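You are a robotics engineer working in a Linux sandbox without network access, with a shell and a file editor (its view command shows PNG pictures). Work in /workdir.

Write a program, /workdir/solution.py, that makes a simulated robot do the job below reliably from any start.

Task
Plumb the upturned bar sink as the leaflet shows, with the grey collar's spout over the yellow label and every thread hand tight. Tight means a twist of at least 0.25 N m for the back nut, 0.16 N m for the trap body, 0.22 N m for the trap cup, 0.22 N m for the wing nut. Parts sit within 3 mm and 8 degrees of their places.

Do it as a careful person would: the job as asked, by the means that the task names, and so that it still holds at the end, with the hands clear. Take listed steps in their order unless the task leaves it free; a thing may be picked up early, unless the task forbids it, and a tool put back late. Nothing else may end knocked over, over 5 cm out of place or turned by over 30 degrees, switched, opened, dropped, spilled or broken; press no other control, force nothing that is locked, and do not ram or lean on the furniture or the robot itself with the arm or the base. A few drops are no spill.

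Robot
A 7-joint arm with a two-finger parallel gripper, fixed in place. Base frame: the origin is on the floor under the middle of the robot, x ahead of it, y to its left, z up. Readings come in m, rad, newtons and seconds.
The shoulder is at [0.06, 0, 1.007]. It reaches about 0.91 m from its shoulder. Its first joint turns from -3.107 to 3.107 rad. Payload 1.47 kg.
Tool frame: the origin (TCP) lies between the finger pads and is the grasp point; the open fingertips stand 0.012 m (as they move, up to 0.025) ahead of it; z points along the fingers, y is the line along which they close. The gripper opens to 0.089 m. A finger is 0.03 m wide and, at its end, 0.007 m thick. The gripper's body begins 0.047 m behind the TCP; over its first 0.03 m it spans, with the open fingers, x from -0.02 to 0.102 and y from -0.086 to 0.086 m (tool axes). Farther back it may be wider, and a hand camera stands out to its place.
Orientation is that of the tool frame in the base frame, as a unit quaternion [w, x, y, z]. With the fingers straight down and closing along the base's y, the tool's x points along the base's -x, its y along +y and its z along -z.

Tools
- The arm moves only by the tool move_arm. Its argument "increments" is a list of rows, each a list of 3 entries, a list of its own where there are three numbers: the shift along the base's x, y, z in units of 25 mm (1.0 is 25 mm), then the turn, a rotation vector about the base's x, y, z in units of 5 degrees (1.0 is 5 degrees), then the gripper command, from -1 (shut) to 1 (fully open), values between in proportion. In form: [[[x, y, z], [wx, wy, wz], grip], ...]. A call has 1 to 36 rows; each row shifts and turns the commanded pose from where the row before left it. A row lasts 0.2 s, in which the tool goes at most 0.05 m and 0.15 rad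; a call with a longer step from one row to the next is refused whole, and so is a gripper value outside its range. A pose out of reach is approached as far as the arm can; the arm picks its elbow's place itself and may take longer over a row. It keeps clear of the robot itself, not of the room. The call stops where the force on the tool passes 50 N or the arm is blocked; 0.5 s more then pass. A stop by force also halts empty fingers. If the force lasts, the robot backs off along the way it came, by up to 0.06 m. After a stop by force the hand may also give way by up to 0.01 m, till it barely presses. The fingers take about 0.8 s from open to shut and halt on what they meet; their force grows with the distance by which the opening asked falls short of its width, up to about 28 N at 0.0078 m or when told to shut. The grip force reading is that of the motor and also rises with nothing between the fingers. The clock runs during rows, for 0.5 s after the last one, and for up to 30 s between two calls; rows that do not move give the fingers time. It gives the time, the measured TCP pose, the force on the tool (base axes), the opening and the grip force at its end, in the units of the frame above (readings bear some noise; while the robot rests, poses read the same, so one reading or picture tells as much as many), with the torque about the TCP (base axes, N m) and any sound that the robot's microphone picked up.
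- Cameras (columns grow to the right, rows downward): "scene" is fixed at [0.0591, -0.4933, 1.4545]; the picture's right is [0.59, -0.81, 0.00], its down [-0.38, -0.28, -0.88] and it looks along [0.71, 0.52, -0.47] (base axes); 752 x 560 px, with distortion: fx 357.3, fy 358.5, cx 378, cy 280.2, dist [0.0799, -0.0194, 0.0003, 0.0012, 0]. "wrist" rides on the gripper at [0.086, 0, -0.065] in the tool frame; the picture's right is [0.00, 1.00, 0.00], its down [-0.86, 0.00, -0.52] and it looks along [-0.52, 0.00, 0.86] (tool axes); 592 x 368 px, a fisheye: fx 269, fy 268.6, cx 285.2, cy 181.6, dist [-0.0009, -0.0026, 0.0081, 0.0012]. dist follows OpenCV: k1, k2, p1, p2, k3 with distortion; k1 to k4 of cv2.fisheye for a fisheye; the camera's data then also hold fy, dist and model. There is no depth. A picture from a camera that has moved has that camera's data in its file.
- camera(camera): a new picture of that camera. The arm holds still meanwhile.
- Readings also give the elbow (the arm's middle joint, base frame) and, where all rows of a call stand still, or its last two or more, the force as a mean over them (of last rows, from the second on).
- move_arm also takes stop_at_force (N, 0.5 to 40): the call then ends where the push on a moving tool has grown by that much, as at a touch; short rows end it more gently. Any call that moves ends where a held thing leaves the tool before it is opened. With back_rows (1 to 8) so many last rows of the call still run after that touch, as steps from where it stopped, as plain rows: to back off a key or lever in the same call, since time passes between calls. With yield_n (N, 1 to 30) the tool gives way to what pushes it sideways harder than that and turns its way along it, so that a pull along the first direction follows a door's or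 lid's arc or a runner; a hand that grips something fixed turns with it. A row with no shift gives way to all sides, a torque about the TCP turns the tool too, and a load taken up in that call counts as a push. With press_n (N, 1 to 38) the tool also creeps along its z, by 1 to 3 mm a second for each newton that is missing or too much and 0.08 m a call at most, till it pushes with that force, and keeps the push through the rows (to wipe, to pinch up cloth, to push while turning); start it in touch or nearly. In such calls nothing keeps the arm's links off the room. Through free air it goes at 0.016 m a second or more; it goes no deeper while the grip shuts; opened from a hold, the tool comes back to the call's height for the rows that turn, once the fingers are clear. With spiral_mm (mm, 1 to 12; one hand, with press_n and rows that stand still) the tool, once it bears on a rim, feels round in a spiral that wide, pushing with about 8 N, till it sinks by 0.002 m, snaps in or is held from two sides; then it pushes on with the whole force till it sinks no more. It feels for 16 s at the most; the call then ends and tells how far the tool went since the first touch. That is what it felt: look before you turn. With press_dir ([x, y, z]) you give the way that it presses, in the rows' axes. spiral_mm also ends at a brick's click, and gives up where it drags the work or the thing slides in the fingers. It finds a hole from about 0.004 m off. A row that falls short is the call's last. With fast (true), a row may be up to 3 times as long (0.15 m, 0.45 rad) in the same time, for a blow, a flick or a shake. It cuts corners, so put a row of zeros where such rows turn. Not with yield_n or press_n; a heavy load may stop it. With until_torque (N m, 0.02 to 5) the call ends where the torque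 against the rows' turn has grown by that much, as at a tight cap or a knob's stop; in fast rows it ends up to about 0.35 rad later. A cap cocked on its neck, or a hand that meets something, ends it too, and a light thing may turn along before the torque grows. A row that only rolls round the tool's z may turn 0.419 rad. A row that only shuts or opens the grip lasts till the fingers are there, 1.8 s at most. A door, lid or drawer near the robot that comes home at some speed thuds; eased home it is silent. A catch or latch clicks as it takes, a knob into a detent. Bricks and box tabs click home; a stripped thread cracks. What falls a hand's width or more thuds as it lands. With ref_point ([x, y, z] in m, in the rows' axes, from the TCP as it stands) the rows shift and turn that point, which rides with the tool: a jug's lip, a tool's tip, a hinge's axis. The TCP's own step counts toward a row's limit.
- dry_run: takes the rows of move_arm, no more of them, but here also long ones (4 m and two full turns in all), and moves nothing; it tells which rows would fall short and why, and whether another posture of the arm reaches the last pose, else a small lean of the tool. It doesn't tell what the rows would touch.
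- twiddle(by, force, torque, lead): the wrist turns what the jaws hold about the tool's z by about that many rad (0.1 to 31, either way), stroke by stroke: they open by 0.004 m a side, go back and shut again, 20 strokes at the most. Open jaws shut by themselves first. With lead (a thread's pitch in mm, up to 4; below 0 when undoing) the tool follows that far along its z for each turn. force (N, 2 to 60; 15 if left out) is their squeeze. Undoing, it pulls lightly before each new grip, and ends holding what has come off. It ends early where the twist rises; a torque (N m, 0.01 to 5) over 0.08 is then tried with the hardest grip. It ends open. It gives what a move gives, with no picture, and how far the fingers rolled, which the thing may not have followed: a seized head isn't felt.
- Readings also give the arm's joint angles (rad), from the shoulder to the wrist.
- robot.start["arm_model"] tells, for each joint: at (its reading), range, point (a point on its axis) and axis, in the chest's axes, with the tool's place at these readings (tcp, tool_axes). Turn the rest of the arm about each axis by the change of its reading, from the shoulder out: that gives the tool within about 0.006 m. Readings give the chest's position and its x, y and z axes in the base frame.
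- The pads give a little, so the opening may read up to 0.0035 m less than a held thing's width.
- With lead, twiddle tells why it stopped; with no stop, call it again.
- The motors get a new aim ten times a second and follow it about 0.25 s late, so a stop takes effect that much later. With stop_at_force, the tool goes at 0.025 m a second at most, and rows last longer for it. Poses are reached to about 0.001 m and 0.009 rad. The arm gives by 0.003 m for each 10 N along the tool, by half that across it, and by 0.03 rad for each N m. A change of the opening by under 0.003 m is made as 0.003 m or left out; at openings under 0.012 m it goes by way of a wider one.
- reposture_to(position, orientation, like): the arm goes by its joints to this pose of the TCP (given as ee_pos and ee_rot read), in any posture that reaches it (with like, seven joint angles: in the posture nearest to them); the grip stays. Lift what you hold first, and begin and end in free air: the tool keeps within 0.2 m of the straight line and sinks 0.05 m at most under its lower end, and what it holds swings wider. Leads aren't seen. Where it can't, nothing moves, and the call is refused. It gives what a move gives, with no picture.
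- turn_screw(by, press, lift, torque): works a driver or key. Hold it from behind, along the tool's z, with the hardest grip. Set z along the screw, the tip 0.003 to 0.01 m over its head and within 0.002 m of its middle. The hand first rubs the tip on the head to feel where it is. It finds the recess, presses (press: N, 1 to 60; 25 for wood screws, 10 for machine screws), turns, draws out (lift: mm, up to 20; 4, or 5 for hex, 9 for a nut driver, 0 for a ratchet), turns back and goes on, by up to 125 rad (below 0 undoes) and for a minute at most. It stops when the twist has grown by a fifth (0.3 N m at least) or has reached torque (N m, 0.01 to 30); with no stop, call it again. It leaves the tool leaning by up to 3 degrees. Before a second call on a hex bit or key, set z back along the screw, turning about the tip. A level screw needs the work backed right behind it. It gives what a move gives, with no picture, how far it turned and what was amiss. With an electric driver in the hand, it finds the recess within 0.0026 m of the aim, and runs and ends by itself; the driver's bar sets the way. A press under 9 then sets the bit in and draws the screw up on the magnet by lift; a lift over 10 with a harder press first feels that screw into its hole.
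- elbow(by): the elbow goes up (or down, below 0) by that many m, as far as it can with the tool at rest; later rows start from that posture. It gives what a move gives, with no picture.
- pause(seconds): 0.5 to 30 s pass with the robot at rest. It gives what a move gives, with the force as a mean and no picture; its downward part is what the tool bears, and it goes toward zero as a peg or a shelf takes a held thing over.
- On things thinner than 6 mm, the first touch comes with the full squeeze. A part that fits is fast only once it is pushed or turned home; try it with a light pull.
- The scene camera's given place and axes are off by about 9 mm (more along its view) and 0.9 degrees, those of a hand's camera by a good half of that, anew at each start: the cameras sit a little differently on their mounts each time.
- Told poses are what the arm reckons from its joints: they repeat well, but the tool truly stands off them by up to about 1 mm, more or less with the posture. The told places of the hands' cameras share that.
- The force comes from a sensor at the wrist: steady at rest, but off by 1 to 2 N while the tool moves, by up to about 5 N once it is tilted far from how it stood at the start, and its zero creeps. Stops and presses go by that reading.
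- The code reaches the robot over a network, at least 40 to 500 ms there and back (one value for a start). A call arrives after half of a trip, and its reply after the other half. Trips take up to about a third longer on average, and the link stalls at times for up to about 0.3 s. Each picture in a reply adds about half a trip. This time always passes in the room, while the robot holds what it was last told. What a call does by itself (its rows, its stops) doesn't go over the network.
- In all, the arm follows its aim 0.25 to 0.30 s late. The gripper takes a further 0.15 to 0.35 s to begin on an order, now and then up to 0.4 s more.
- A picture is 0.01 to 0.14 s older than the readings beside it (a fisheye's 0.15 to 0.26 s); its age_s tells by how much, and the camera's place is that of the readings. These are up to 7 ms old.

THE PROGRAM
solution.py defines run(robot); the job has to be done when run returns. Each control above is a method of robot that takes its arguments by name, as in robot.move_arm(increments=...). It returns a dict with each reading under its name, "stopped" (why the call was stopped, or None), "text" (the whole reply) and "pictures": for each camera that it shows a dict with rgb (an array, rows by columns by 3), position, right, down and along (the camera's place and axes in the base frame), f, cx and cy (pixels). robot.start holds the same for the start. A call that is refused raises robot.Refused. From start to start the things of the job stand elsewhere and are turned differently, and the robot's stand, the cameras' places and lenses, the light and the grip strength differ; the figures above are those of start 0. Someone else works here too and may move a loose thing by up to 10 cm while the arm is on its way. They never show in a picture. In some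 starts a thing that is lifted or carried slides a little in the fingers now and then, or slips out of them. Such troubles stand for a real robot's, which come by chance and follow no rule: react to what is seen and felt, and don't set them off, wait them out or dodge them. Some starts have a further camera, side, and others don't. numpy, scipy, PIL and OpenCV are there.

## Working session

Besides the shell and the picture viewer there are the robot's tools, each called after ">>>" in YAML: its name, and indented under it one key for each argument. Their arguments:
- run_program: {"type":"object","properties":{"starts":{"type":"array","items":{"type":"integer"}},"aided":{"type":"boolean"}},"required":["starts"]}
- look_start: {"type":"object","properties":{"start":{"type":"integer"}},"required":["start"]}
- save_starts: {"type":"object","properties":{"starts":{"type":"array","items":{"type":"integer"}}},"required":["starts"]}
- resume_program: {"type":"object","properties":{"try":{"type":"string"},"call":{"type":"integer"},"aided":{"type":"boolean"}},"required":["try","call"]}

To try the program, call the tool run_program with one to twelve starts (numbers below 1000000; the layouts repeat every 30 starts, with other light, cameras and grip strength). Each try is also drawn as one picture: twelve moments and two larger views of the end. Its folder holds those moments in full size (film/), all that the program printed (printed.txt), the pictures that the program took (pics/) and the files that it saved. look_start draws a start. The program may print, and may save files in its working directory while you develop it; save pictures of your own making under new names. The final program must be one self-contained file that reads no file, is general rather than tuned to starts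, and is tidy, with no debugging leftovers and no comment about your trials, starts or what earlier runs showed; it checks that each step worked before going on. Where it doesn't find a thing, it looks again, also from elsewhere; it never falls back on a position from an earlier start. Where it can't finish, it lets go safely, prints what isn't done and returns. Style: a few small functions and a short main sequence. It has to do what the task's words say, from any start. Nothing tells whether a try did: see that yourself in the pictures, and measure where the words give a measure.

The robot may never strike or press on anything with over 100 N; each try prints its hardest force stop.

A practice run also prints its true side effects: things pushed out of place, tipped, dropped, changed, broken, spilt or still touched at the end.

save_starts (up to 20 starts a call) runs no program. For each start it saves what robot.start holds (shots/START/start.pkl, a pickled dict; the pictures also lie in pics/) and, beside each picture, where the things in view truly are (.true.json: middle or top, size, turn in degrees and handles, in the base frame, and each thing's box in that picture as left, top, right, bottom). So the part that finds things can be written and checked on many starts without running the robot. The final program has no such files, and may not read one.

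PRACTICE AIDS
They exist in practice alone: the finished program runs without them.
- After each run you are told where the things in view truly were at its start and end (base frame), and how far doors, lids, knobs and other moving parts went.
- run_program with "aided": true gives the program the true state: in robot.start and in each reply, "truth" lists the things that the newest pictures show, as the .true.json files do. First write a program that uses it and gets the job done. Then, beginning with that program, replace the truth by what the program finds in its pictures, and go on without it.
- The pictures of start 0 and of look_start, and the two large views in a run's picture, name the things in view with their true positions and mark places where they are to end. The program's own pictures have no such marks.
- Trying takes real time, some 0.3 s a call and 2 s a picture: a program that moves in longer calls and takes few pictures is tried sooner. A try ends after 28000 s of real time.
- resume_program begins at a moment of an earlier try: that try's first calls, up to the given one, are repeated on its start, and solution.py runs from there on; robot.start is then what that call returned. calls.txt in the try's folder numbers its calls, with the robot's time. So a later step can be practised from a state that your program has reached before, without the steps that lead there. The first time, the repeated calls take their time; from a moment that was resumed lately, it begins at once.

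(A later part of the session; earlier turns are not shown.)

```bash
cd /workdir && wc -l src/* && cat src/6_fit.py
```

```text
  350 src/1_model.py
  190 src/2_sight.py
  191 src/3_arm.py
  234 src/4_bench.py
  328 src/5_pick.py
  363 src/6_fit.py
 1656 total


# ---------------------------------------------------------------- fitting

ATTEMPTS = 10
FIRST_STROKE = 1.2      # turned under a light push, so that a thread catches
FORK = 0.013            # opening of the fingers astride the wing nut's wings
FORK_PLAY = 0.3         # by which the hand then leads the wings
HUB_SECTOR = 0.75       # a hand on the wing nut's hub clears the bowl within this turn from the sink's long axis
LAST_STRETCH = 2.4      # of a thread, in which the twist may rise
PUSHES = [(0, 22), (1.57, 25), (0.8, 30), (-0.8, 38)]      # turn of the hand, force


def facings(bench, step):
    """Yaws in which the hand may work at a step's place, the best first: at the tail, the way that a held part is going."""
    sink = bench.poses[SINK]
    if step.part is WING_NUT:
        return heading(sink) + FIRST_STROKE - HUB_SECTOR + np.array([0, np.pi])
    if step.post:
        return heading(sink) + np.array([0, -0.1, 0.1, -0.2, 0.2, -0.3, 0.3, -0.45, 0.45])
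    way = (sink - bench.arm.aim)[:3, 3] * bool(bench.held)
    return sorted(bench.arm.bearing(sink[:3, 3]) + np.array([0, 0.6, -0.6, 1.2, -1.2, 1.8, -1.8]), key=lambda yaw: -way @ frame((), yaw)[:3, 0])


def roomiest(bench, step, tools, width, turns=(0,)):
    """Of some poses, the first that the arm reaches with room for the hand and for some turns of the wrist, or None."""
    arm, but = bench.arm, () if step.post else (SINK,)
    tools = [tool for tool in tools if arm.reaches(tool) and max(abs(arm.posture(tool)[6] + turns)) < WRIST_LIMIT + 0.05]
    rooms = [min(bench.clearance(arm.balls(tool, width) + (0, 0, 0.005, 0), but), 0.006) for tool in tools]
    return tools[np.argmax(rooms)] if tools and max(rooms) > -0.002 else None


def approach(bench, step, hold, spare=0.0):
    """The tool pose at which the held part comes to rest on its place with some turn of the wrist to spare, or None."""
    foot = bench.post(step, step.rests)
    if step.yaw is None:
        tools = [hold.tool(foot, yaw) for yaw in facings(bench, step)]
    else:
        tools = [frame(foot, heading(bench.poses[SINK]) + step.yaw) @ inv(hold.inside)]
    return roomiest(bench, step, tools, hold.opening, (-spare, FIRST_STROKE * bool(step.turn) + spare))


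def sight_post(bench, step, tool, mouth):
    """Come to over a tool pose at a step's place and follow the sink by a mouth there. Gives the picture."""
    if step.post and not bench.held:
        bring(bench, raised(tool, bench.cruise(0) - tool[2, 3]))
        bench.track_sink(bench.look(), mouth)
        bench.arm.move(tool)
    else:
        back = 0 if step.post else 0.068 if step.part is BODY and bench.held else 0.05     # to see past what is held
        bring(bench, tool @ frame((-back, 0, 0)))
    view = bench.look()
    bench.track_sink(view, mouth)
    return view


def line_up(bench, step):
    """Carry the held part to just over its place. Gives the pose at which it will rest."""
    arm, hold = bench.arm, bench.held
    goal = approach(bench, step, hold)
    if goal is None:
        raise Trouble("the hand finds no room at its place")
    check_hold(bench, sight_post(bench, step, raised(goal, step.rim - step.rests + 0.045), step.mouth))
    if step.yaw is None:
        goal = hold.tool(bench.post(step, step.rests), heading(goal))
    else:
        goal = frame(bench.post(step, step.rests), heading(bench.poses[SINK]) + step.yaw) @ inv(hold.inside)
    if step.part.soft:
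        goal = hooked(goal, hold)
    arm.move(raised(goal, step.rim - step.rests + 0.025), step=0.015)
    above = raised(goal, step.rim - step.rests + 0.007 + 0.005 * step.part.soft)
    arm.move(above, step=0.01, stop_at_force=5)
    arm.settle(above, hold.inside[:3, 3])
    return goal


def lower(bench, step, goal):
    """Let a rigid part down over its post, feeling for the way if it catches."""
    arm, hold = bench.arm, bench.held

    def high():
        return (arm.pose @ hold.inside)[2, 3] > step.rests + 0.002

    arm.feel(goal, step=0.002)
    if high():
        arm.send((0, 0, 0), (0, 0, 0), 8, press_n=4)
    if high() and (arm.pose @ hold.inside)[2, 3] > step.rim - 0.004:
        arm.send((0, 0, 0), (0, 0, 0), 3, press_n=8, spiral_mm=3)
    if high():
        arm.feel(raised(arm.pose, goal[2, 3] - arm.pose[2, 3] - 0.003), 10, step=0.002)
    if high():
        raise Trouble("it does not go down over its place")
    felt = (arm.pose @ hold.inside)[:2, 3] - bench.post(step, 0)[:2]
    bench.poses[SINK] = frame(felt) @ bench.poses[SINK]


def hooked(tool, hold):
    """The tool pose that slants a ring about its middle, its free side lower than the fingertips and a little beyond the post."""
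    side, middle = np.sign(hold.inside[1, 3]), frame(hold.inside[:3, 3])
    slant = np.interp(tip(hold.width) - middle[2, 3], (-0.001, 0.005), (0.18, 0.25))
    return tool @ middle @ frame((0, 0.002 * side, 0), 0, 0, slant * side) @ inv(middle)


def hook_on(bench, step, goal):
    """Lower a slanted rubber ring till the finger in it is on the rim, and draw its free side against the post."""
    arm, hold = bench.arm, bench.held
    back = unit((goal[:3, 3] - carry(goal, hold.inside[:3, 3] * (0, 1, 0))) * (1, 1, 0))
    arm.feel(raised(goal, -0.005), 3, step=0.002)
    note("hook", step.part, arm.pose @ hold.inside, tips=1000 * (carry(arm.pose, (0, 0, tip(hold.width)))[2] - step.rim), past=1000 * (tip(hold.width) - hold.inside[2, 3]))
    if carry(arm.pose, (0, 0, tip(hold.width)))[2] > step.rim + 0.0065:
        raise Trouble("it does not go over its post")
    arm.go(frame(0.003 * back) @ raised(goal, (arm.pose - goal)[2, 3]), step=0.001)
    arm.feel(raised(arm.aim, -0.003), 3, step=0.002)
    note("hook", step.part, arm.pose @ hold.inside, tips=1000 * (carry(arm.pose, (0, 0, tip(hold.width)))[2] - step.rim), past=1000 * (tip(hold.width) - hold.inside[2, 3]))


def put_on(bench, step):
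    """Bring a step's part onto its post, start its thread if it has one, and let go."""
    arm = bench.arm
    fetch(bench, step)
    goal = line_up(bench, step)
    (hook_on if step.part.soft else lower)(bench, step, goal)
    if step.turn:
        foot = carry(arm.pose, bench.held.inside[:3, 3]) - arm.pose[:3, 3]
        arm.roll(FIRST_STROKE, 0.12, press_n=4, until_torque=0.15, ref_point=foot.tolist())
    bench.turned = FIRST_STROKE
    let_go(bench)


def foot_height(bench, step):
    """How far down its thread a part has come."""
    return step.rests + (step.seat - step.rests) * min(bench.turned / step.turn, 1) if step.turn else step.seat


def look_again(bench, step):
    """Follow the sink with the part on its post. Gives the picture."""
    arm, part, foot = bench.arm, step.part, foot_height(bench, step)
    top = max(step.rim + 0.005, foot + part.height)
    tool = roomiest(bench, step, [hand(bench.post(step, top + 0.065), yaw) for yaw in facings(bench, step)], arm.width)
    if tool is None:
        raise Trouble("the hand finds no room at its place")
    mouth = step.mouth if part.crown is None else placed(part.crown, frame((0, 0, foot - TABLE)))
    return sight_post(bench, step, tool, mouth)


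def aim_spout(bench, step):
    """Feel that the collar is on its seat, and turn it till its spout is seen over the label."""
    arm, part, yaw = bench.arm, step.part, heading(bench.poses[SINK]) + step.yaw
    place, opening = bench.post(step, step.seat + part.tips + tip(part.width)), part.width + 0.015
    grip = roomiest(bench, step, [hand(place, yaw + turn) for turn in (0, 0.25, -0.25, 0.5, -0.5)], opening, (-0.25, 0.25))
    if grip is None:
        raise Trouble("the hand finds no room at its place")
    for attempt in range(6):
        arm.travel(raised(grip, 0.08), bench.cruise(), opening)
        pose, share = trace(bench.look(), part.outline, frame(bench.post(step, step.seat), yaw), 0.003, np.arange(-0.5, 0.5, 0.03))
        off = np.clip(wrap(heading(pose) - yaw), -0.25, 0.25)
        note("spout", part, pose, share=share, off=np.degrees(off))
        if attempt and share >= 0.25 and abs(off) < 0.045:
            return
        if not attempt:
            grip = hand(place, heading(grip) + off)
        if share < 0.25 or arm.feel(grip) or not arm.clamp(part.width):
            raise Trouble("it is not on its seat")
        arm.roll(off, 0.05)
        arm.grip(opening)
        grip = hand(place, heading(arm.pose))
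    raise Trouble("its spout does not come over the label")


def push_home(bench, step):
    """Push a part down with the fingertips until it is felt on its seat, harder and from other sides if it sticks."""
    arm, part, facing = bench.arm, step.part, heading(bench.arm.aim)
    top = step.seat + part.height
    for turn, force in PUSHES:
        sides = [hand(bench.post(step, top + tip(step.push)), facing + turn * part.soft - flip) for flip in (0, np.pi)]
        goal = roomiest(bench, step, sorted(sides, key=lambda side: abs(wrap(heading(side) - facing))), step.push)
        if goal is None:
            continue
        clear = raised(goal, max(step.rim - top, 0) + 0.015)
        arm.roll(arm.posture(goal)[6] - arm.joints[6])
        arm.move(clear, step.push, still=2)
        arm.settle(clear, (0, 0, 0))
        arm.feel(raised(goal, -0.0004 * force - 0.002), force)
        over = arm.pose[2, 3] - tip(arm.opening) - top
        note("push", part, arm.pose, over=1000 * over)
        if arm.go(clear, step.push + 0.012, step=0.015):
            arm.move(clear, step=0.015)
        if abs(over) < 0.0022:
            return
        if over < 0:
            raise Trouble("it is not on its post")
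    raise Trouble("it does not go down to its seat")


def stroke(bench, step, zero, length):
    """Turn on by a length or to the wrist's limit: briskly up to the thread's last stretch, then slowly, and in small
    steps once the twist rises. Tells whether the thread is tight."""
    arm, end, opening = bench.arm, bench.turned + length, bench.arm.opening
    lead, small_steps = (step.rests - step.seat) / step.turn, 0
    free_run = min(step.turn - LAST_STRETCH - bench.turned, length, WRIST_LIMIT - arm.joints[6])
    if free_run > 0.2:
        bench.turned += arm.roll(free_run, 0.25, lead, until_torque=0.15)
    for _ in range(60):
        room = min(end - bench.turned, WRIST_LIMIT - arm.joints[6])
        slipped, tight = arm.opening < opening - 0.006, arm.twist - zero >= step.twist
        if slipped or tight or room < 0.05:
            return tight and not slipped
        small_steps = 6 if arm.stopped or arm.twist - zero > 0.09 else small_steps - 1
        if small_steps > 0:
            bench.turned += arm.roll(0.03, still=2)
        else:
            bench.turned += arm.roll(min(room, 2.3), 0.065, lead, until_torque=0.08)
    return False


def round_strokes(bench, step):
    """Turn the open hand back, grip a round part and turn it on, again and again. Tells each time whether it is tight."""
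    arm, part = bench.arm, step.part
    arm.grip(part.width + 0.013)
    while True:
        arm.roll(-WRIST_LIMIT - arm.joints[6])
        goal = hand(bench.post(step, foot_height(bench, step) + part.tips + tip(part.width)), heading(arm.aim))
        arm.move(raised(goal, max((arm.aim - goal)[2, 3], 0)))
        arm.move(goal, stop_at_force=6)
        arm.settle(goal, (0, 0, 0))
        zero = arm.twist
        if not arm.clamp(part.width):
            raise Trouble("it is not on its place")
        tight = stroke(bench, step, zero, 2 * WRIST_LIMIT)
        note("stroke", step.part, arm.pose, turned=bench.turned, twist=arm.twist - zero)
        arm.grip(part.width + 0.013)
        yield tight


def find_wings(bench, step, view):
    """The yaw of the wing nut on its stud."""
    part = step.part
    seen = trace(view, part.outline, frame(bench.post(step, foot_height(bench, step))), 0.003, part.yaws(0.1))[0]
    note("wings", part, seen)
    if likeness([view], bench.white_point, part.colour, placed(circle(0.0067, 0.011), seen)[None, :, :3]).mean() < 0.1:
        raise Trouble("it is not on its post")
    return heading(seen)


def go_astride(bench, step, yaws, opening, tips):
    """Lift the fingers over the wing nut, turn back and let their tips down to a height in the first of some yaws in
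    which they pass its wings. Gives the twist that the free hand reads."""
    arm, foot = bench.arm, foot_height(bench, step)
    high, low = (bench.post(step, foot + z + tip(opening)) for z in (0.0255, tips))
    arm.move(raised(arm.aim, max(high[2] - arm.aim[2, 3], 0)))
    start = (arm.joints[6] + wrap(heading(arm.pose) - yaws[0]) + WRIST_LIMIT) % np.pi - WRIST_LIMIT
    arm.roll(start - arm.joints[6])
    for yaw in heading(arm.aim) + np.subtract(yaws, yaws[0]):
        arm.move(hand(high, yaw), opening, still=2, stop_at_force=8)
        zero = arm.twist
        if not arm.feel(hand(low, yaw)) or arm.pose[2, 3] < low[2] + 0.002:
            return zero
    raise Trouble("the fingers do not go astride its wings")


def wing_strokes(bench, step, wings):
    """Spin the wing nut, whose wings lie along some yaw, with the fingertips loosely astride them; in the last stretch,
    grip its hub wherever the bowl leaves room. Tells after each stroke whether it is tight."""
    arm, part = bench.arm, step.part
    entry, opening = heading(bench.poses[SINK]) + HUB_SECTOR, part.width + 0.007
    while True:
        free_run = max(step.turn - LAST_STRETCH - bench.turned, 0)
        room = (wings - FORK_PLAY - entry + 2 * HUB_SECTOR) % np.pi
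        if free_run or not 0.2 < room < 2 * HUB_SECTOR + 0.1:
            zero = go_astride(bench, step, wings - np.array([0, 0.3, 0.6, -0.3, -0.6]), FORK, 0.0125)
            least = free_run + FORK_PLAY
            tight = stroke(bench, step, zero, least + (heading(arm.pose) - least - entry) % np.pi)
            note("stroke", step.part, arm.pose, turned=bench.turned, twist=arm.twist - zero)
            bench.turned += arm.roll(-FORK_PLAY)
            wings = heading(arm.pose)
        else:
            zero = go_astride(bench, step, [wings - FORK_PLAY], opening, part.tips)
            if not arm.clamp(part.width):
                raise Trouble("it is not on its post")
            seating = arm.roll(room, 0.13, until_torque=0.15)
            bench.turned += seating
            tight = stroke(bench, step, zero, room - seating)
            note("stroke", step.part, arm.pose, turned=bench.turned, twist=arm.twist - zero, hub=wrap(2 * (heading(arm.pose) - entry + HUB_SECTOR)) / 2)
            arm.grip(opening)
            wings = heading(arm.pose) + FORK_PLAY
        yield tight


def tighten(bench, step, view):
    """Screw a part down stroke by stroke until the wrist feels the twist asked."""
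    strokes = wing_strokes(bench, step, find_wings(bench, step, view)) if step.part is WING_NUT else round_strokes(bench, step)
    limit, tight = max(bench.turned, step.turn) + 10, False
    for tight in islice(strokes, 25):
        if tight or bench.turned > limit:
            break
    if not tight or bench.turned < 0.75 * step.turn:
        raise Trouble("its thread does not run to a tight seat")


def finish(bench, step):
    """Bring a part that is on its post to its seat."""
    bench.top = max(bench.top, step.rests + step.part.height)
    view = look_again(bench, step)
    if step.part is COLLAR:
        aim_spout(bench, step)
    if step.push:
        push_home(bench, step)
    if step.turn:
        tighten(bench, step, view)


def free_hand(bench):
    arm = bench.arm
    arm.aim = arm.pose
    if bench.held and arm.holds:
        set_aside(bench)
    elif arm.holds:
        arm.grip(arm.opening + 0.012)
    bench.held = None


def fit(bench, step):
    """Do a step. After any trouble, look at the whole table again. A part that was let go on its post is twice taken
    to be there, and so is one that lies nowhere else."""
    bench.turned, bench.in_vain, bench.missed, bench.before, bench.after, on_post = 0.0, [], [], [], [], 0
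    for attempt in range(ATTEMPTS):
        try:
            if attempt or not bench.form(step.part):
                free_hand(bench)
                bench.survey((0, 0.12, -0.12)[attempt % 3], step.part if attempt and not bench.form(step.part) else None)
            if not on_post and (bench.form(step.part) or seek(bench, step)):
                put_on(bench, step)
                on_post = 2
            finish(bench, step)
        except (Trouble, bench.arm.robot.Refused) as trouble:
            print(f"{step.part.name}: {trouble}")
            on_post = max(on_post - 1, 0)
        else:
            bench.loose.remove(step.part)
            bench.stack.append((step.plan, step.seat + step.part.height))
            note("fitted", step.part, None)
            return True
    return False


def withdraw(bench):
    """Put down whatever is still held, and lift the hand clear."""
    arm = bench.arm
    try:
        free_hand(bench)
    except (Trouble, arm.robot.Refused):
        arm.feel(raised(arm.pose, TABLE - arm.pose[2, 3]), 3, step=0.02)
        arm.grip(arm.opening + 0.012)
    for pose in arm.way_up(arm.pose, bench.cruise(0.06)):
        arm.go(pose)


def run(robot):
    bench, to_do = Bench(Arm(robot)), list(STEPS)
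    while to_do and fit(bench, to_do[0]):
        to_do.pop(0)
    withdraw(bench)
    print(f"Not done: {', '.join(step.part.name for step in to_do)}" if to_do else "All parts are fitted.")
```

```bash
cd /workdir && cat src/5_pick.py && ls runs | tail -20 && ls dev
```

```text
# ---------------------------------------------------------------- picking up and setting down

TILTS = (-0.35, -0.17, 0, 0.09, 0.17, 0.27, 0.38, 0.5, 0.6, 0.68, 0.76, 0.84)
OVERHANG = 0.0115       # a ring is drawn this far aside on its rails, so that the fingers can reach down past it


@dataclass
class Hold:
    """A way to hold a part."""
    part: Part
    inside: np.ndarray          # the part's pose in the tool frame
    width: float                # of what is between the fingers
    opening: float              # with which they come and go
    final: bool                 # whether the part can go to its place like this
    draw: float                 # way along the tool's y that they take it before they shut
    cost: float

    @property
    def hang(self):
        """How far the fingers or the part reach from the TCP."""
        return max(0.025, norm(self.inside[:3, 3]))

    def corners(self, tool):
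        """The corners of the part at a tool pose, as balls of no size."""
        points = [(x + ahead * (half_x + rounding), y + aside * (half_y + rounding), z) for x, y, half_x, half_y, rounding in self.part.boxes
                  for ahead, aside, z in product((-1, 1), (-1, 1), (-self.part.origin, self.part.height))]
        return np.c_[carry(tool @ self.inside, points), np.zeros(len(points))]

    def tool(self, pos, yaw):
        """The tool pose that holds the part level at pos while the hand faces yaw."""
        tool = inv(self.inside)
        facing = tool[:2, 0] + tool[:2, 2]
        return frame(pos, yaw - np.arctan2(facing[1], facing[0])) @ tool


def alike(part, pose, yaw):
    """Of the poses in which a part looks the same, the one that is turned nearest to a yaw."""
    turn = yaw - heading(pose)
    return pose @ frame((), part.period * round(turn / part.period) if part.period else turn)


def pinch(point, ground, yaw, tilt, roll, width):
    """The tool pose that puts the fingertips at a point, or as near to it as the ground lets them."""
    slope = abs(np.sin(tilt))
    edge = min(0.015, 0.0025 / max(slope, 0.01))        # from the point to the fingertips' low corner
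    z = max(point[2], ground + 0.001 + edge * slope)
    return hand((*point[:2], z), yaw, tilt, roll) @ frame((np.sign(tilt) * (0.015 - edge), 0, -tip(width)))


def directions(bench, part, turn, beside_rails, on_rails):
    """Yaws of the hand that suit a part, each with how far it is off the best one."""
    pose, rails = bench.poses[part], heading(bench.poses[REST])
    if part.along:
        axis, skews = heading(pose) + turn, (0,) if part.becomes else (0, -0.4, 0.4, -0.8, 0.8)
    elif beside_rails:
        axis, skews = rails, (0, -0.12, 0.12)
    else:
        yaws = bench.arm.bearing(pose[:3, 3]) + np.arange(-2.8, 2.9, 0.2)
        return [(yaw, 0) for yaw in yaws if not on_rails or abs(np.sin(yaw - rails)) > 0.55]
    return [(axis + flip + skew, abs(skew)) for flip, skew in product((0, np.pi), skews)]


def holds(bench, part, grip, spare):
    """The ways to take a part where it lies, each with its tool pose. If it lies askew, the hand leans with it and
    keeps away from its low side."""
    (grip_x, turn, width), lying = grip, bench.poses[part]
    level = frame(lying[:3, 3], heading(lying))
    ground, slant = level[2, 3] - part.origin, lying @ inv(level)
    on_rails = abs(ground - RAILS) < 0.001 and slant_of(lying) < 0.001
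    track = carry(inv(bench.poses[REST]), level[:3, 3])[1]
    sunk = on_rails and part is WASHER and not spare
    drawn = on_rails and part.soft and not spare and abs(abs(track) - TRACK) < 0.005
    rolls = (0, -0.13, 0.13, -0.26, 0.26, -0.45, 0.45) if part.becomes and part.along else (0,)
    for (yaw, skew), tilt, roll, side in product(directions(bench, part, turn, sunk or drawn, on_rails), {part.tilt, *TILTS}, rolls, part.sides):
        pose = alike(part, level, yaw)
        across = frame((), yaw)[:3, 1]
        held = width / 2 - np.sqrt(part.bore ** 2 - 0.015 ** 2) if side else width
        opening = 0.05 if skew > 0.2 else held + (0.01 if side else 0.012 if part is WING_NUT else 0.015)
        point = carry(pose, (grip_x, 0, part.tips)) + side * (width - held) / 2 * across
        lowest = ground - 0.008 * sunk + (held / 2 + 0.015) * abs(np.sin(roll))
        if lowest > point[2] + 0.007 or drawn and tilt:
            continue
        tool = pinch(point, lowest, yaw, tilt, roll, held)
        final = (0 <= tilt <= 0.17 if part is WASHER else tilt == part.tilt) and skew < 0.2 and bool(side) == part.soft
        final = final and (not part.becomes or not spare and np.cos(yaw - heading(pose)) > 0)
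        uphill = slant[2, :3] @ across
        cost = 2 * (not final) + abs(tilt) * (1 + 4 * part.soft) + 0.5 * (tilt < 0) + skew + abs(roll) + 0.25 * abs(side)
        cost += 0.05 * abs(wrap(yaw - bench.arm.bearing(point))) + 8 * (-side * uphill if side else abs(uphill))
        cost += 0.2 * abs(np.sin(yaw - heading(pose))) * (part is COLLAR)
        cost += 0.5 * sum(norm(point - place) < 0.04 and np.cos(yaw - tried) > 0.8 for place, tried in bench.missed)
        yield Hold(part, inv(tool) @ pose, held, opening, final, -side * OVERHANG * drawn, cost), slant @ tool


def over_part(hold, tool):
    """The pose from which a part is looked at before it is taken."""
    return raised(tool, hold.part.height - hold.part.tips + 0.045)


def line_of_sight(hold, tool):
    """Balls along the way from the camera over a part down to the part."""
    lens, place = carry(over_part(hold, tool), CAMERA), carry(tool, hold.inside[:3, 3])
    return np.linspace((*lens, 0.015), (*place, 0), 20)[:-1]


def spares_spout(hold):
    """Whether the fingers keep off the spout of a part that has one."""
    tips = np.vstack([hand_balls(width, inv(hold.inside)) for width in (hold.opening, hold.width)])
    has_spout = hold.part in (COLLAR, BODY) or len(hold.part.boxes) > 2
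    return not has_spout or prism_gap(tips[tips[:, 3] < 0.005], np.eye(4), hold.part.boxes[-1:], 1) > 0.003


def choose_hold(bench, step, part):
    """The best hold that the arm reaches with room for the hand, and its tool pose."""
    arm, pose = bench.arm, bench.poses[part]
    ground = pose[2, 3] - part.origin
    but = (part, REST) if part.soft or slant_of(pose) > 0.001 else (part,)
    usual = (part.grip_x, 0, part.width)
    for margin, (spare, grip) in product((0.002, -0.006), enumerate([usual, *(part.spare_grips or [usual])])):
        rooms = [(bench.clearance(hand_balls(hold.opening, tool), but, ground), hold, tool)
                 for hold, tool in holds(bench, part, grip, spare) if spares_spout(hold)]
        for room, hold, tool in sorted(rooms, key=lambda option: option[1].cost - 50 * min(option[0], 0.012)):
            shut = tool @ frame((0, hold.draw))
            if (room > margin and arm.reaches(shut) and arm.reaches(over_part(hold, tool))
                    and bench.clearance(arm.balls(shut, hold.opening), but, ground) > margin
                    and (margin < 0 or bench.clearance(line_of_sight(hold, tool), but, ground) > 0)
                    and (part is not step.part or not hold.final or approach(bench, step, hold, 0.05) is not None)):
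                return hold, tool
    del bench.poses[part]
    raise Trouble("the hand finds no room to take it")


def hover(bench, step):
    """Choose a hold and look at the part from just above it; choose anew if it lies otherwise than was thought."""
    for leeway in (0.3, 0.3, 0.5, 0.8):
        hold, tool = choose_hold(bench, step, bench.form(step.part))
        bench.arm.travel(over_part(hold, tool), bench.cruise(), hold.opening)
        bench.locate(step.part)
        if hold.part in bench.poses:
            thought = tool @ hold.inside
            pose = bench.poses[hold.part] = alike(hold.part, bench.poses[hold.part], heading(thought))
            if norm(between(thought, pose) * (0, 0, 60, 2, 2, 1)) < leeway:
                return hold, pose @ inv(hold.inside)
    raise Trouble("it cannot be made out")


def reach_past(arm, hold):
    """Draw a ring aside with the fingers astride its wall, and let them down beside the rail for a deep grip."""
    clear = arm.aim @ frame((0, hold.draw))
    arm.go(arm.aim @ frame((0, 1.25 * hold.draw)), step=0.003)
    arm.go(clear)
    if arm.feel(raised(clear, -0.0055), 3):
        arm.go(raised(arm.aim, 0.001))


def pick_up(bench, step):
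    arm, (hold, tool) = bench.arm, hover(bench, step)
    part, pose = hold.part, bench.poses.pop(hold.part)
    bench.missed.append((pose[:3, 3], heading(tool)))
    above = raised(tool, part.height - part.tips + 0.012)
    arm.move(above)
    arm.settle(above, hold.inside[:3, 3])
    thin = part.height < 0.006 and carry(inv(hold.inside), (0, 0, tip(hold.width)))[2] > 0
    advance = max(tip(hold.width) - tip(hold.opening), 0)
    touched = arm.feel(raised(tool, -advance - 0.003 * thin), 3)
    short = (arm.pose - tool)[2, 3]
    if touched and short > 0.002:
        raise Trouble("the fingers met something on the way down")
    arm.go(raised(tool, short + max(advance + 0.0004, 0.001)) if touched or thin else tool)
    if hold.draw:
        reach_past(arm, hold)
    if not arm.clamp(hold.width, curved=hold.width < part.bore):
        raise Trouble("the fingers did not close on it")
    across = hold.inside[1, 3]
    hold.inside = inv(arm.pose) @ pose
    hold.inside[1, 3] = across
    bench.held = hold
    bench.missed.pop()


def check_hold(bench, view):
    """See where the level part sits in the fingers, as it may have slid down."""
    hold, arm = bench.held, bench.arm
    if not arm.holds:
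        raise Trouble("it slipped out of the fingers")
    taken = arm.pose @ hold.inside
    note("hold", hold.part, taken)
    fits = [trace(view, hold.part.outline, raised(taken, -slid), 0.004) for slid in np.arange(-0.002, 0.009, 0.002)]
    pose, share = min(fits, key=lambda fit: norm((fit[0] - taken)[:2, 3]) + 0.3 * abs(fit[0] - taken)[2, 3] - 0.008 * fit[1])
    note("plan", hold.part, pose, share=share, shift=1000 * (inv(arm.pose) @ pose - hold.inside)[:3, 3])
    if share < 0.25:
        raise Trouble("it sits askew in the fingers")
    hold.inside = inv(arm.pose) @ pose


def let_go(bench):
    bench.arm.grip(bench.held.opening)
    bench.held = None


def low_way(bench, goal, bow):
    """Poses and postures that carry the held part to over a goal, no higher than the things near it ask and bowing in
    towards the robot by some way, or None if the arm cannot go like that."""
    arm, hold, way = bench.arm, bench.held, []

    def balls(pose, joints):
        return np.vstack([arm.balls(pose, hold.width, joints), hold.corners(pose)])

    if arm.posture(goal) is None:
        return None
    shift, turns = (goal - arm.aim)[:3, 3] * (1, 1, 0), arm.posture(goal) - arm.joints
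    for share in np.linspace(0, 1, int(max((norm(shift) + 2 * bow) / 0.08, (norm(turns[4:]) + abs(turns[0])) / 0.5)) + 2):
        joints = arm.joints + share * turns
        pose = arm.chain(joints)[0]
        pose[:3, 3] = arm.aim[:3, 3] + share * shift
        pose = arm.outwards(pose, -2 * bow * np.sqrt(share * (1 - share)))
        pose = raised(pose, max(bench.headroom(balls(pose, joints)), (goal - pose)[2, 3] - RAMP * (1 - share) * norm(shift)))
        way.append((pose, arm.posture(pose, joints)))
        if way[-1][1] is None:
            return None
    passing = [joints for start, end in zip(way, way[1:]) for joints in np.linspace(start[1], end[1], 8)]
    return way if all(bench.clearance(balls(arm.chain(joints)[0], joints)) > 0.002 for joints in passing) else None


def bring(bench, *goals):
    """Take the hand to the last of some poses: low if it carries a part, else high and by way of them all."""
    arm, hold = bench.arm, bench.held
    way = hold and next(filter(None, (low_way(bench, goals[-1], bow) for bow in (0, 0.1, 0.2))), None)
    note("way", SINK, goals[-1], low=[round(p[2, 3], 3) for p, _ in (way or [])], j=arm.joints)
    if way:
        if arm.go(way[0][0], step=0.025):
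            raise Trouble(f"the lift was stopped ({arm.stopped})")
        for pose, joints in way[1:]:
            arm.swing(pose, joints)
        note("way", SINK, goals[-1], j=arm.joints - arm.posture(goals[-1]))
        arm.move(goals[-1], stop_at_force=8)
    else:
        for goal in goals:
            arm.travel(goal, bench.cruise(hold.hang if hold else 0.025))


def parking(bench, hold):
    """An open place with room for hand and wrist: the tool pose that sets the part there, and an upright one high by it."""
    arm, best = bench.arm, (0.002, None)
    for place, turn in product(bench.open_places()[:100], (-1.05, 1.05, -1.57, 1.57)):
        yaw = arm.bearing(place) + turn
        goal = hold.tool(place + (0, 0, hold.part.origin), yaw)
        room = bench.clearance(np.vstack([arm.balls(goal, hold.opening), hold.corners(goal)])) if arm.reaches(goal) else 0
        best = max(best, (room, goal, hand(place + (0, 0, 0.1), yaw)), key=lambda option: option[0])
        if room > 0.02:
            break
    if best[1] is None:
        raise Trouble("there is no open place for it")
    return best[1], arm.way_up(best[2], bench.cruise(hold.hang))[-1]


def set_aside(bench):
    """Stand the held part on an open place, where the upright hand can take it."""
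    arm, hold = bench.arm, bench.held
    if hold.part.becomes and hold.final:
        hold.part, hold.inside, hold.final = hold.part.becomes, hold.inside @ hold.part.laid, False
    goal, upright = parking(bench, hold)
    bring(bench, upright, raised(goal, 0.045))
    arm.feel(raised(goal, -0.006), 3)
    if not arm.holds:
        raise Trouble("it slipped out of the fingers")
    pose = arm.pose @ hold.inside
    let_go(bench)
    bench.poses[hold.part] = frame((*pose[:2, 3], TABLE + hold.part.origin), heading(pose))
    arm.move(raised(arm.aim, 0.03), step=0.01)
    arm.travel(upright, upright[2, 3])


def rake(bench, form, place):
    """Push what lies at a place a little way into the open with the shut fingers, so that it settles where it can be taken."""
    arm, ground, options = bench.arm, place[2] - form.origin, []
    for way, side, (tilt, aside) in product(np.arange(0, 6.2, 0.3), (-1, 1), ((0, 0), (0, 0.012), (0.38, 0.012), (0.38, 0.022), (0.68, 0.022))):
        path = frame((*place[:2], ground), way)
        points = carry(path, [(x, -side * aside, 0) for x in np.linspace(-form.radius - 0.018, 0.03, 5)])
        tools = [pinch(point, ground + min(0.005, form.height / 2), way + side * np.pi / 2, tilt, 0, 0) for point in points]
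        room = bench.clearance(np.vstack([hand_balls(0, tool) for tool in tools]), (), ground)
        end = carry(path, (0.04 + form.radius, 0, 0))
        in_the_open = min(bench.clearance(np.array([[*end, 0]]), (), ground), bench.gap(REST, end), 0.05)
        worth = in_the_open + min(bench.inland(end), 0.15) - aside
        options += [(worth + 5 * min(room, 0.006), tools[0], tools[-1])] * int(room > 0)
    for _, start, end in sorted(options, key=lambda option: -option[0]):
        if all(arm.reaches(tool) and bench.clearance(arm.balls(tool, 0), (), ground) > 0 for tool in (start, end, raised(start, 0.08))):
            arm.travel(raised(start, 0.08), bench.cruise(), 0)
            if not arm.feel(start, 3):
                arm.feel(end, 5)
            arm.go(frame(-0.1 * (end - start)[:3, 3]) @ raised(arm.aim, 0.01))
            return


def seek(bench, step):
    """Look closely at the likeliest places of a lost part. Rake one that twice cannot be made out or three times cannot
    be taken. Tells whether it was found."""
    for _ in range(4):
        form = bench.find_lost(step.part)
        if not form:
            break
        place = bench.poses[form][:3, 3]
        stubborn = sum(norm((place - tried)[:2]) < 0.02 for tried, _ in bench.missed) > 2
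        if not stubborn:
            with suppress(Trouble):
                hover(bench, step)
                return bool(choose_hold(bench, step, bench.form(step.part)))
        bench.poses.pop(bench.form(step.part), None)
        bench.in_vain.append(place)
        if stubborn or any(norm(place - other) < 0.02 for other in bench.in_vain[:-1]):
            note("rake", form, frame(place))
            bench.missed.clear()
            rake(bench, form, place)
            break
    return False


def fetch(bench, step):
    """Take a step's part in a hold that fits its place, by way of open places if need be."""
    if step.part.colour in PALE and not bench.before:
        bench.before = bench.look_at_sink()
    for _ in range(6):
        pick_up(bench, step)
        if bench.held.final and bench.held.part is step.part:
            return
        set_aside(bench)
    raise Trouble("no hold fits its place")
062_start317
062_start323
062_start362
062_start363
062_start367
062_start369
063_start228
063_start245
063_start323
063_start362
063_start363
063_start369
064_start323
064_start371
064_start372
064_start379
064_start382
064_start385
064_start386
064_start388
ba.py
base.py
build.py
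cal.pkl
cam.py
d1.npy
d1b.npy
data.py
disc.pkl
drops.py
drops2.py
drops3.py
drops4.py
ed.py
exp.py
first3.py
head.py
kin.py
lay.py
leaf.py
lg.py
m2.py
m3.py
meas.py
off.py
p.py
par.py
pops.py
pops2.py
q.py
rings.py
sheet.py
shim.py
show.py
slips.py
sol.py
start1.py
sum.py
t.py
t1.py
t10.py
t11.py
t12.py
t13.py
t14.py
t15.py
t16.py
t17.py
t18.py
t19.py
t2.py
t20.py
t21.py
t22.py
t23.py
t23b.py
t24.py
t25.py
t26.py
t27.py
t28.py
t29.py
t3.py
t30.py
t31.py
t32.py
t33.py
t34.py
t35.py
t36.py
t37.py
t38.py
t4.py
t5.py
t6.py
t7.py
t8.py
t9.py
tab.py
tables.pkl
turns.py
v0.py
v1.py
vis.py
wing.pkl
x1.py
x2.py
```

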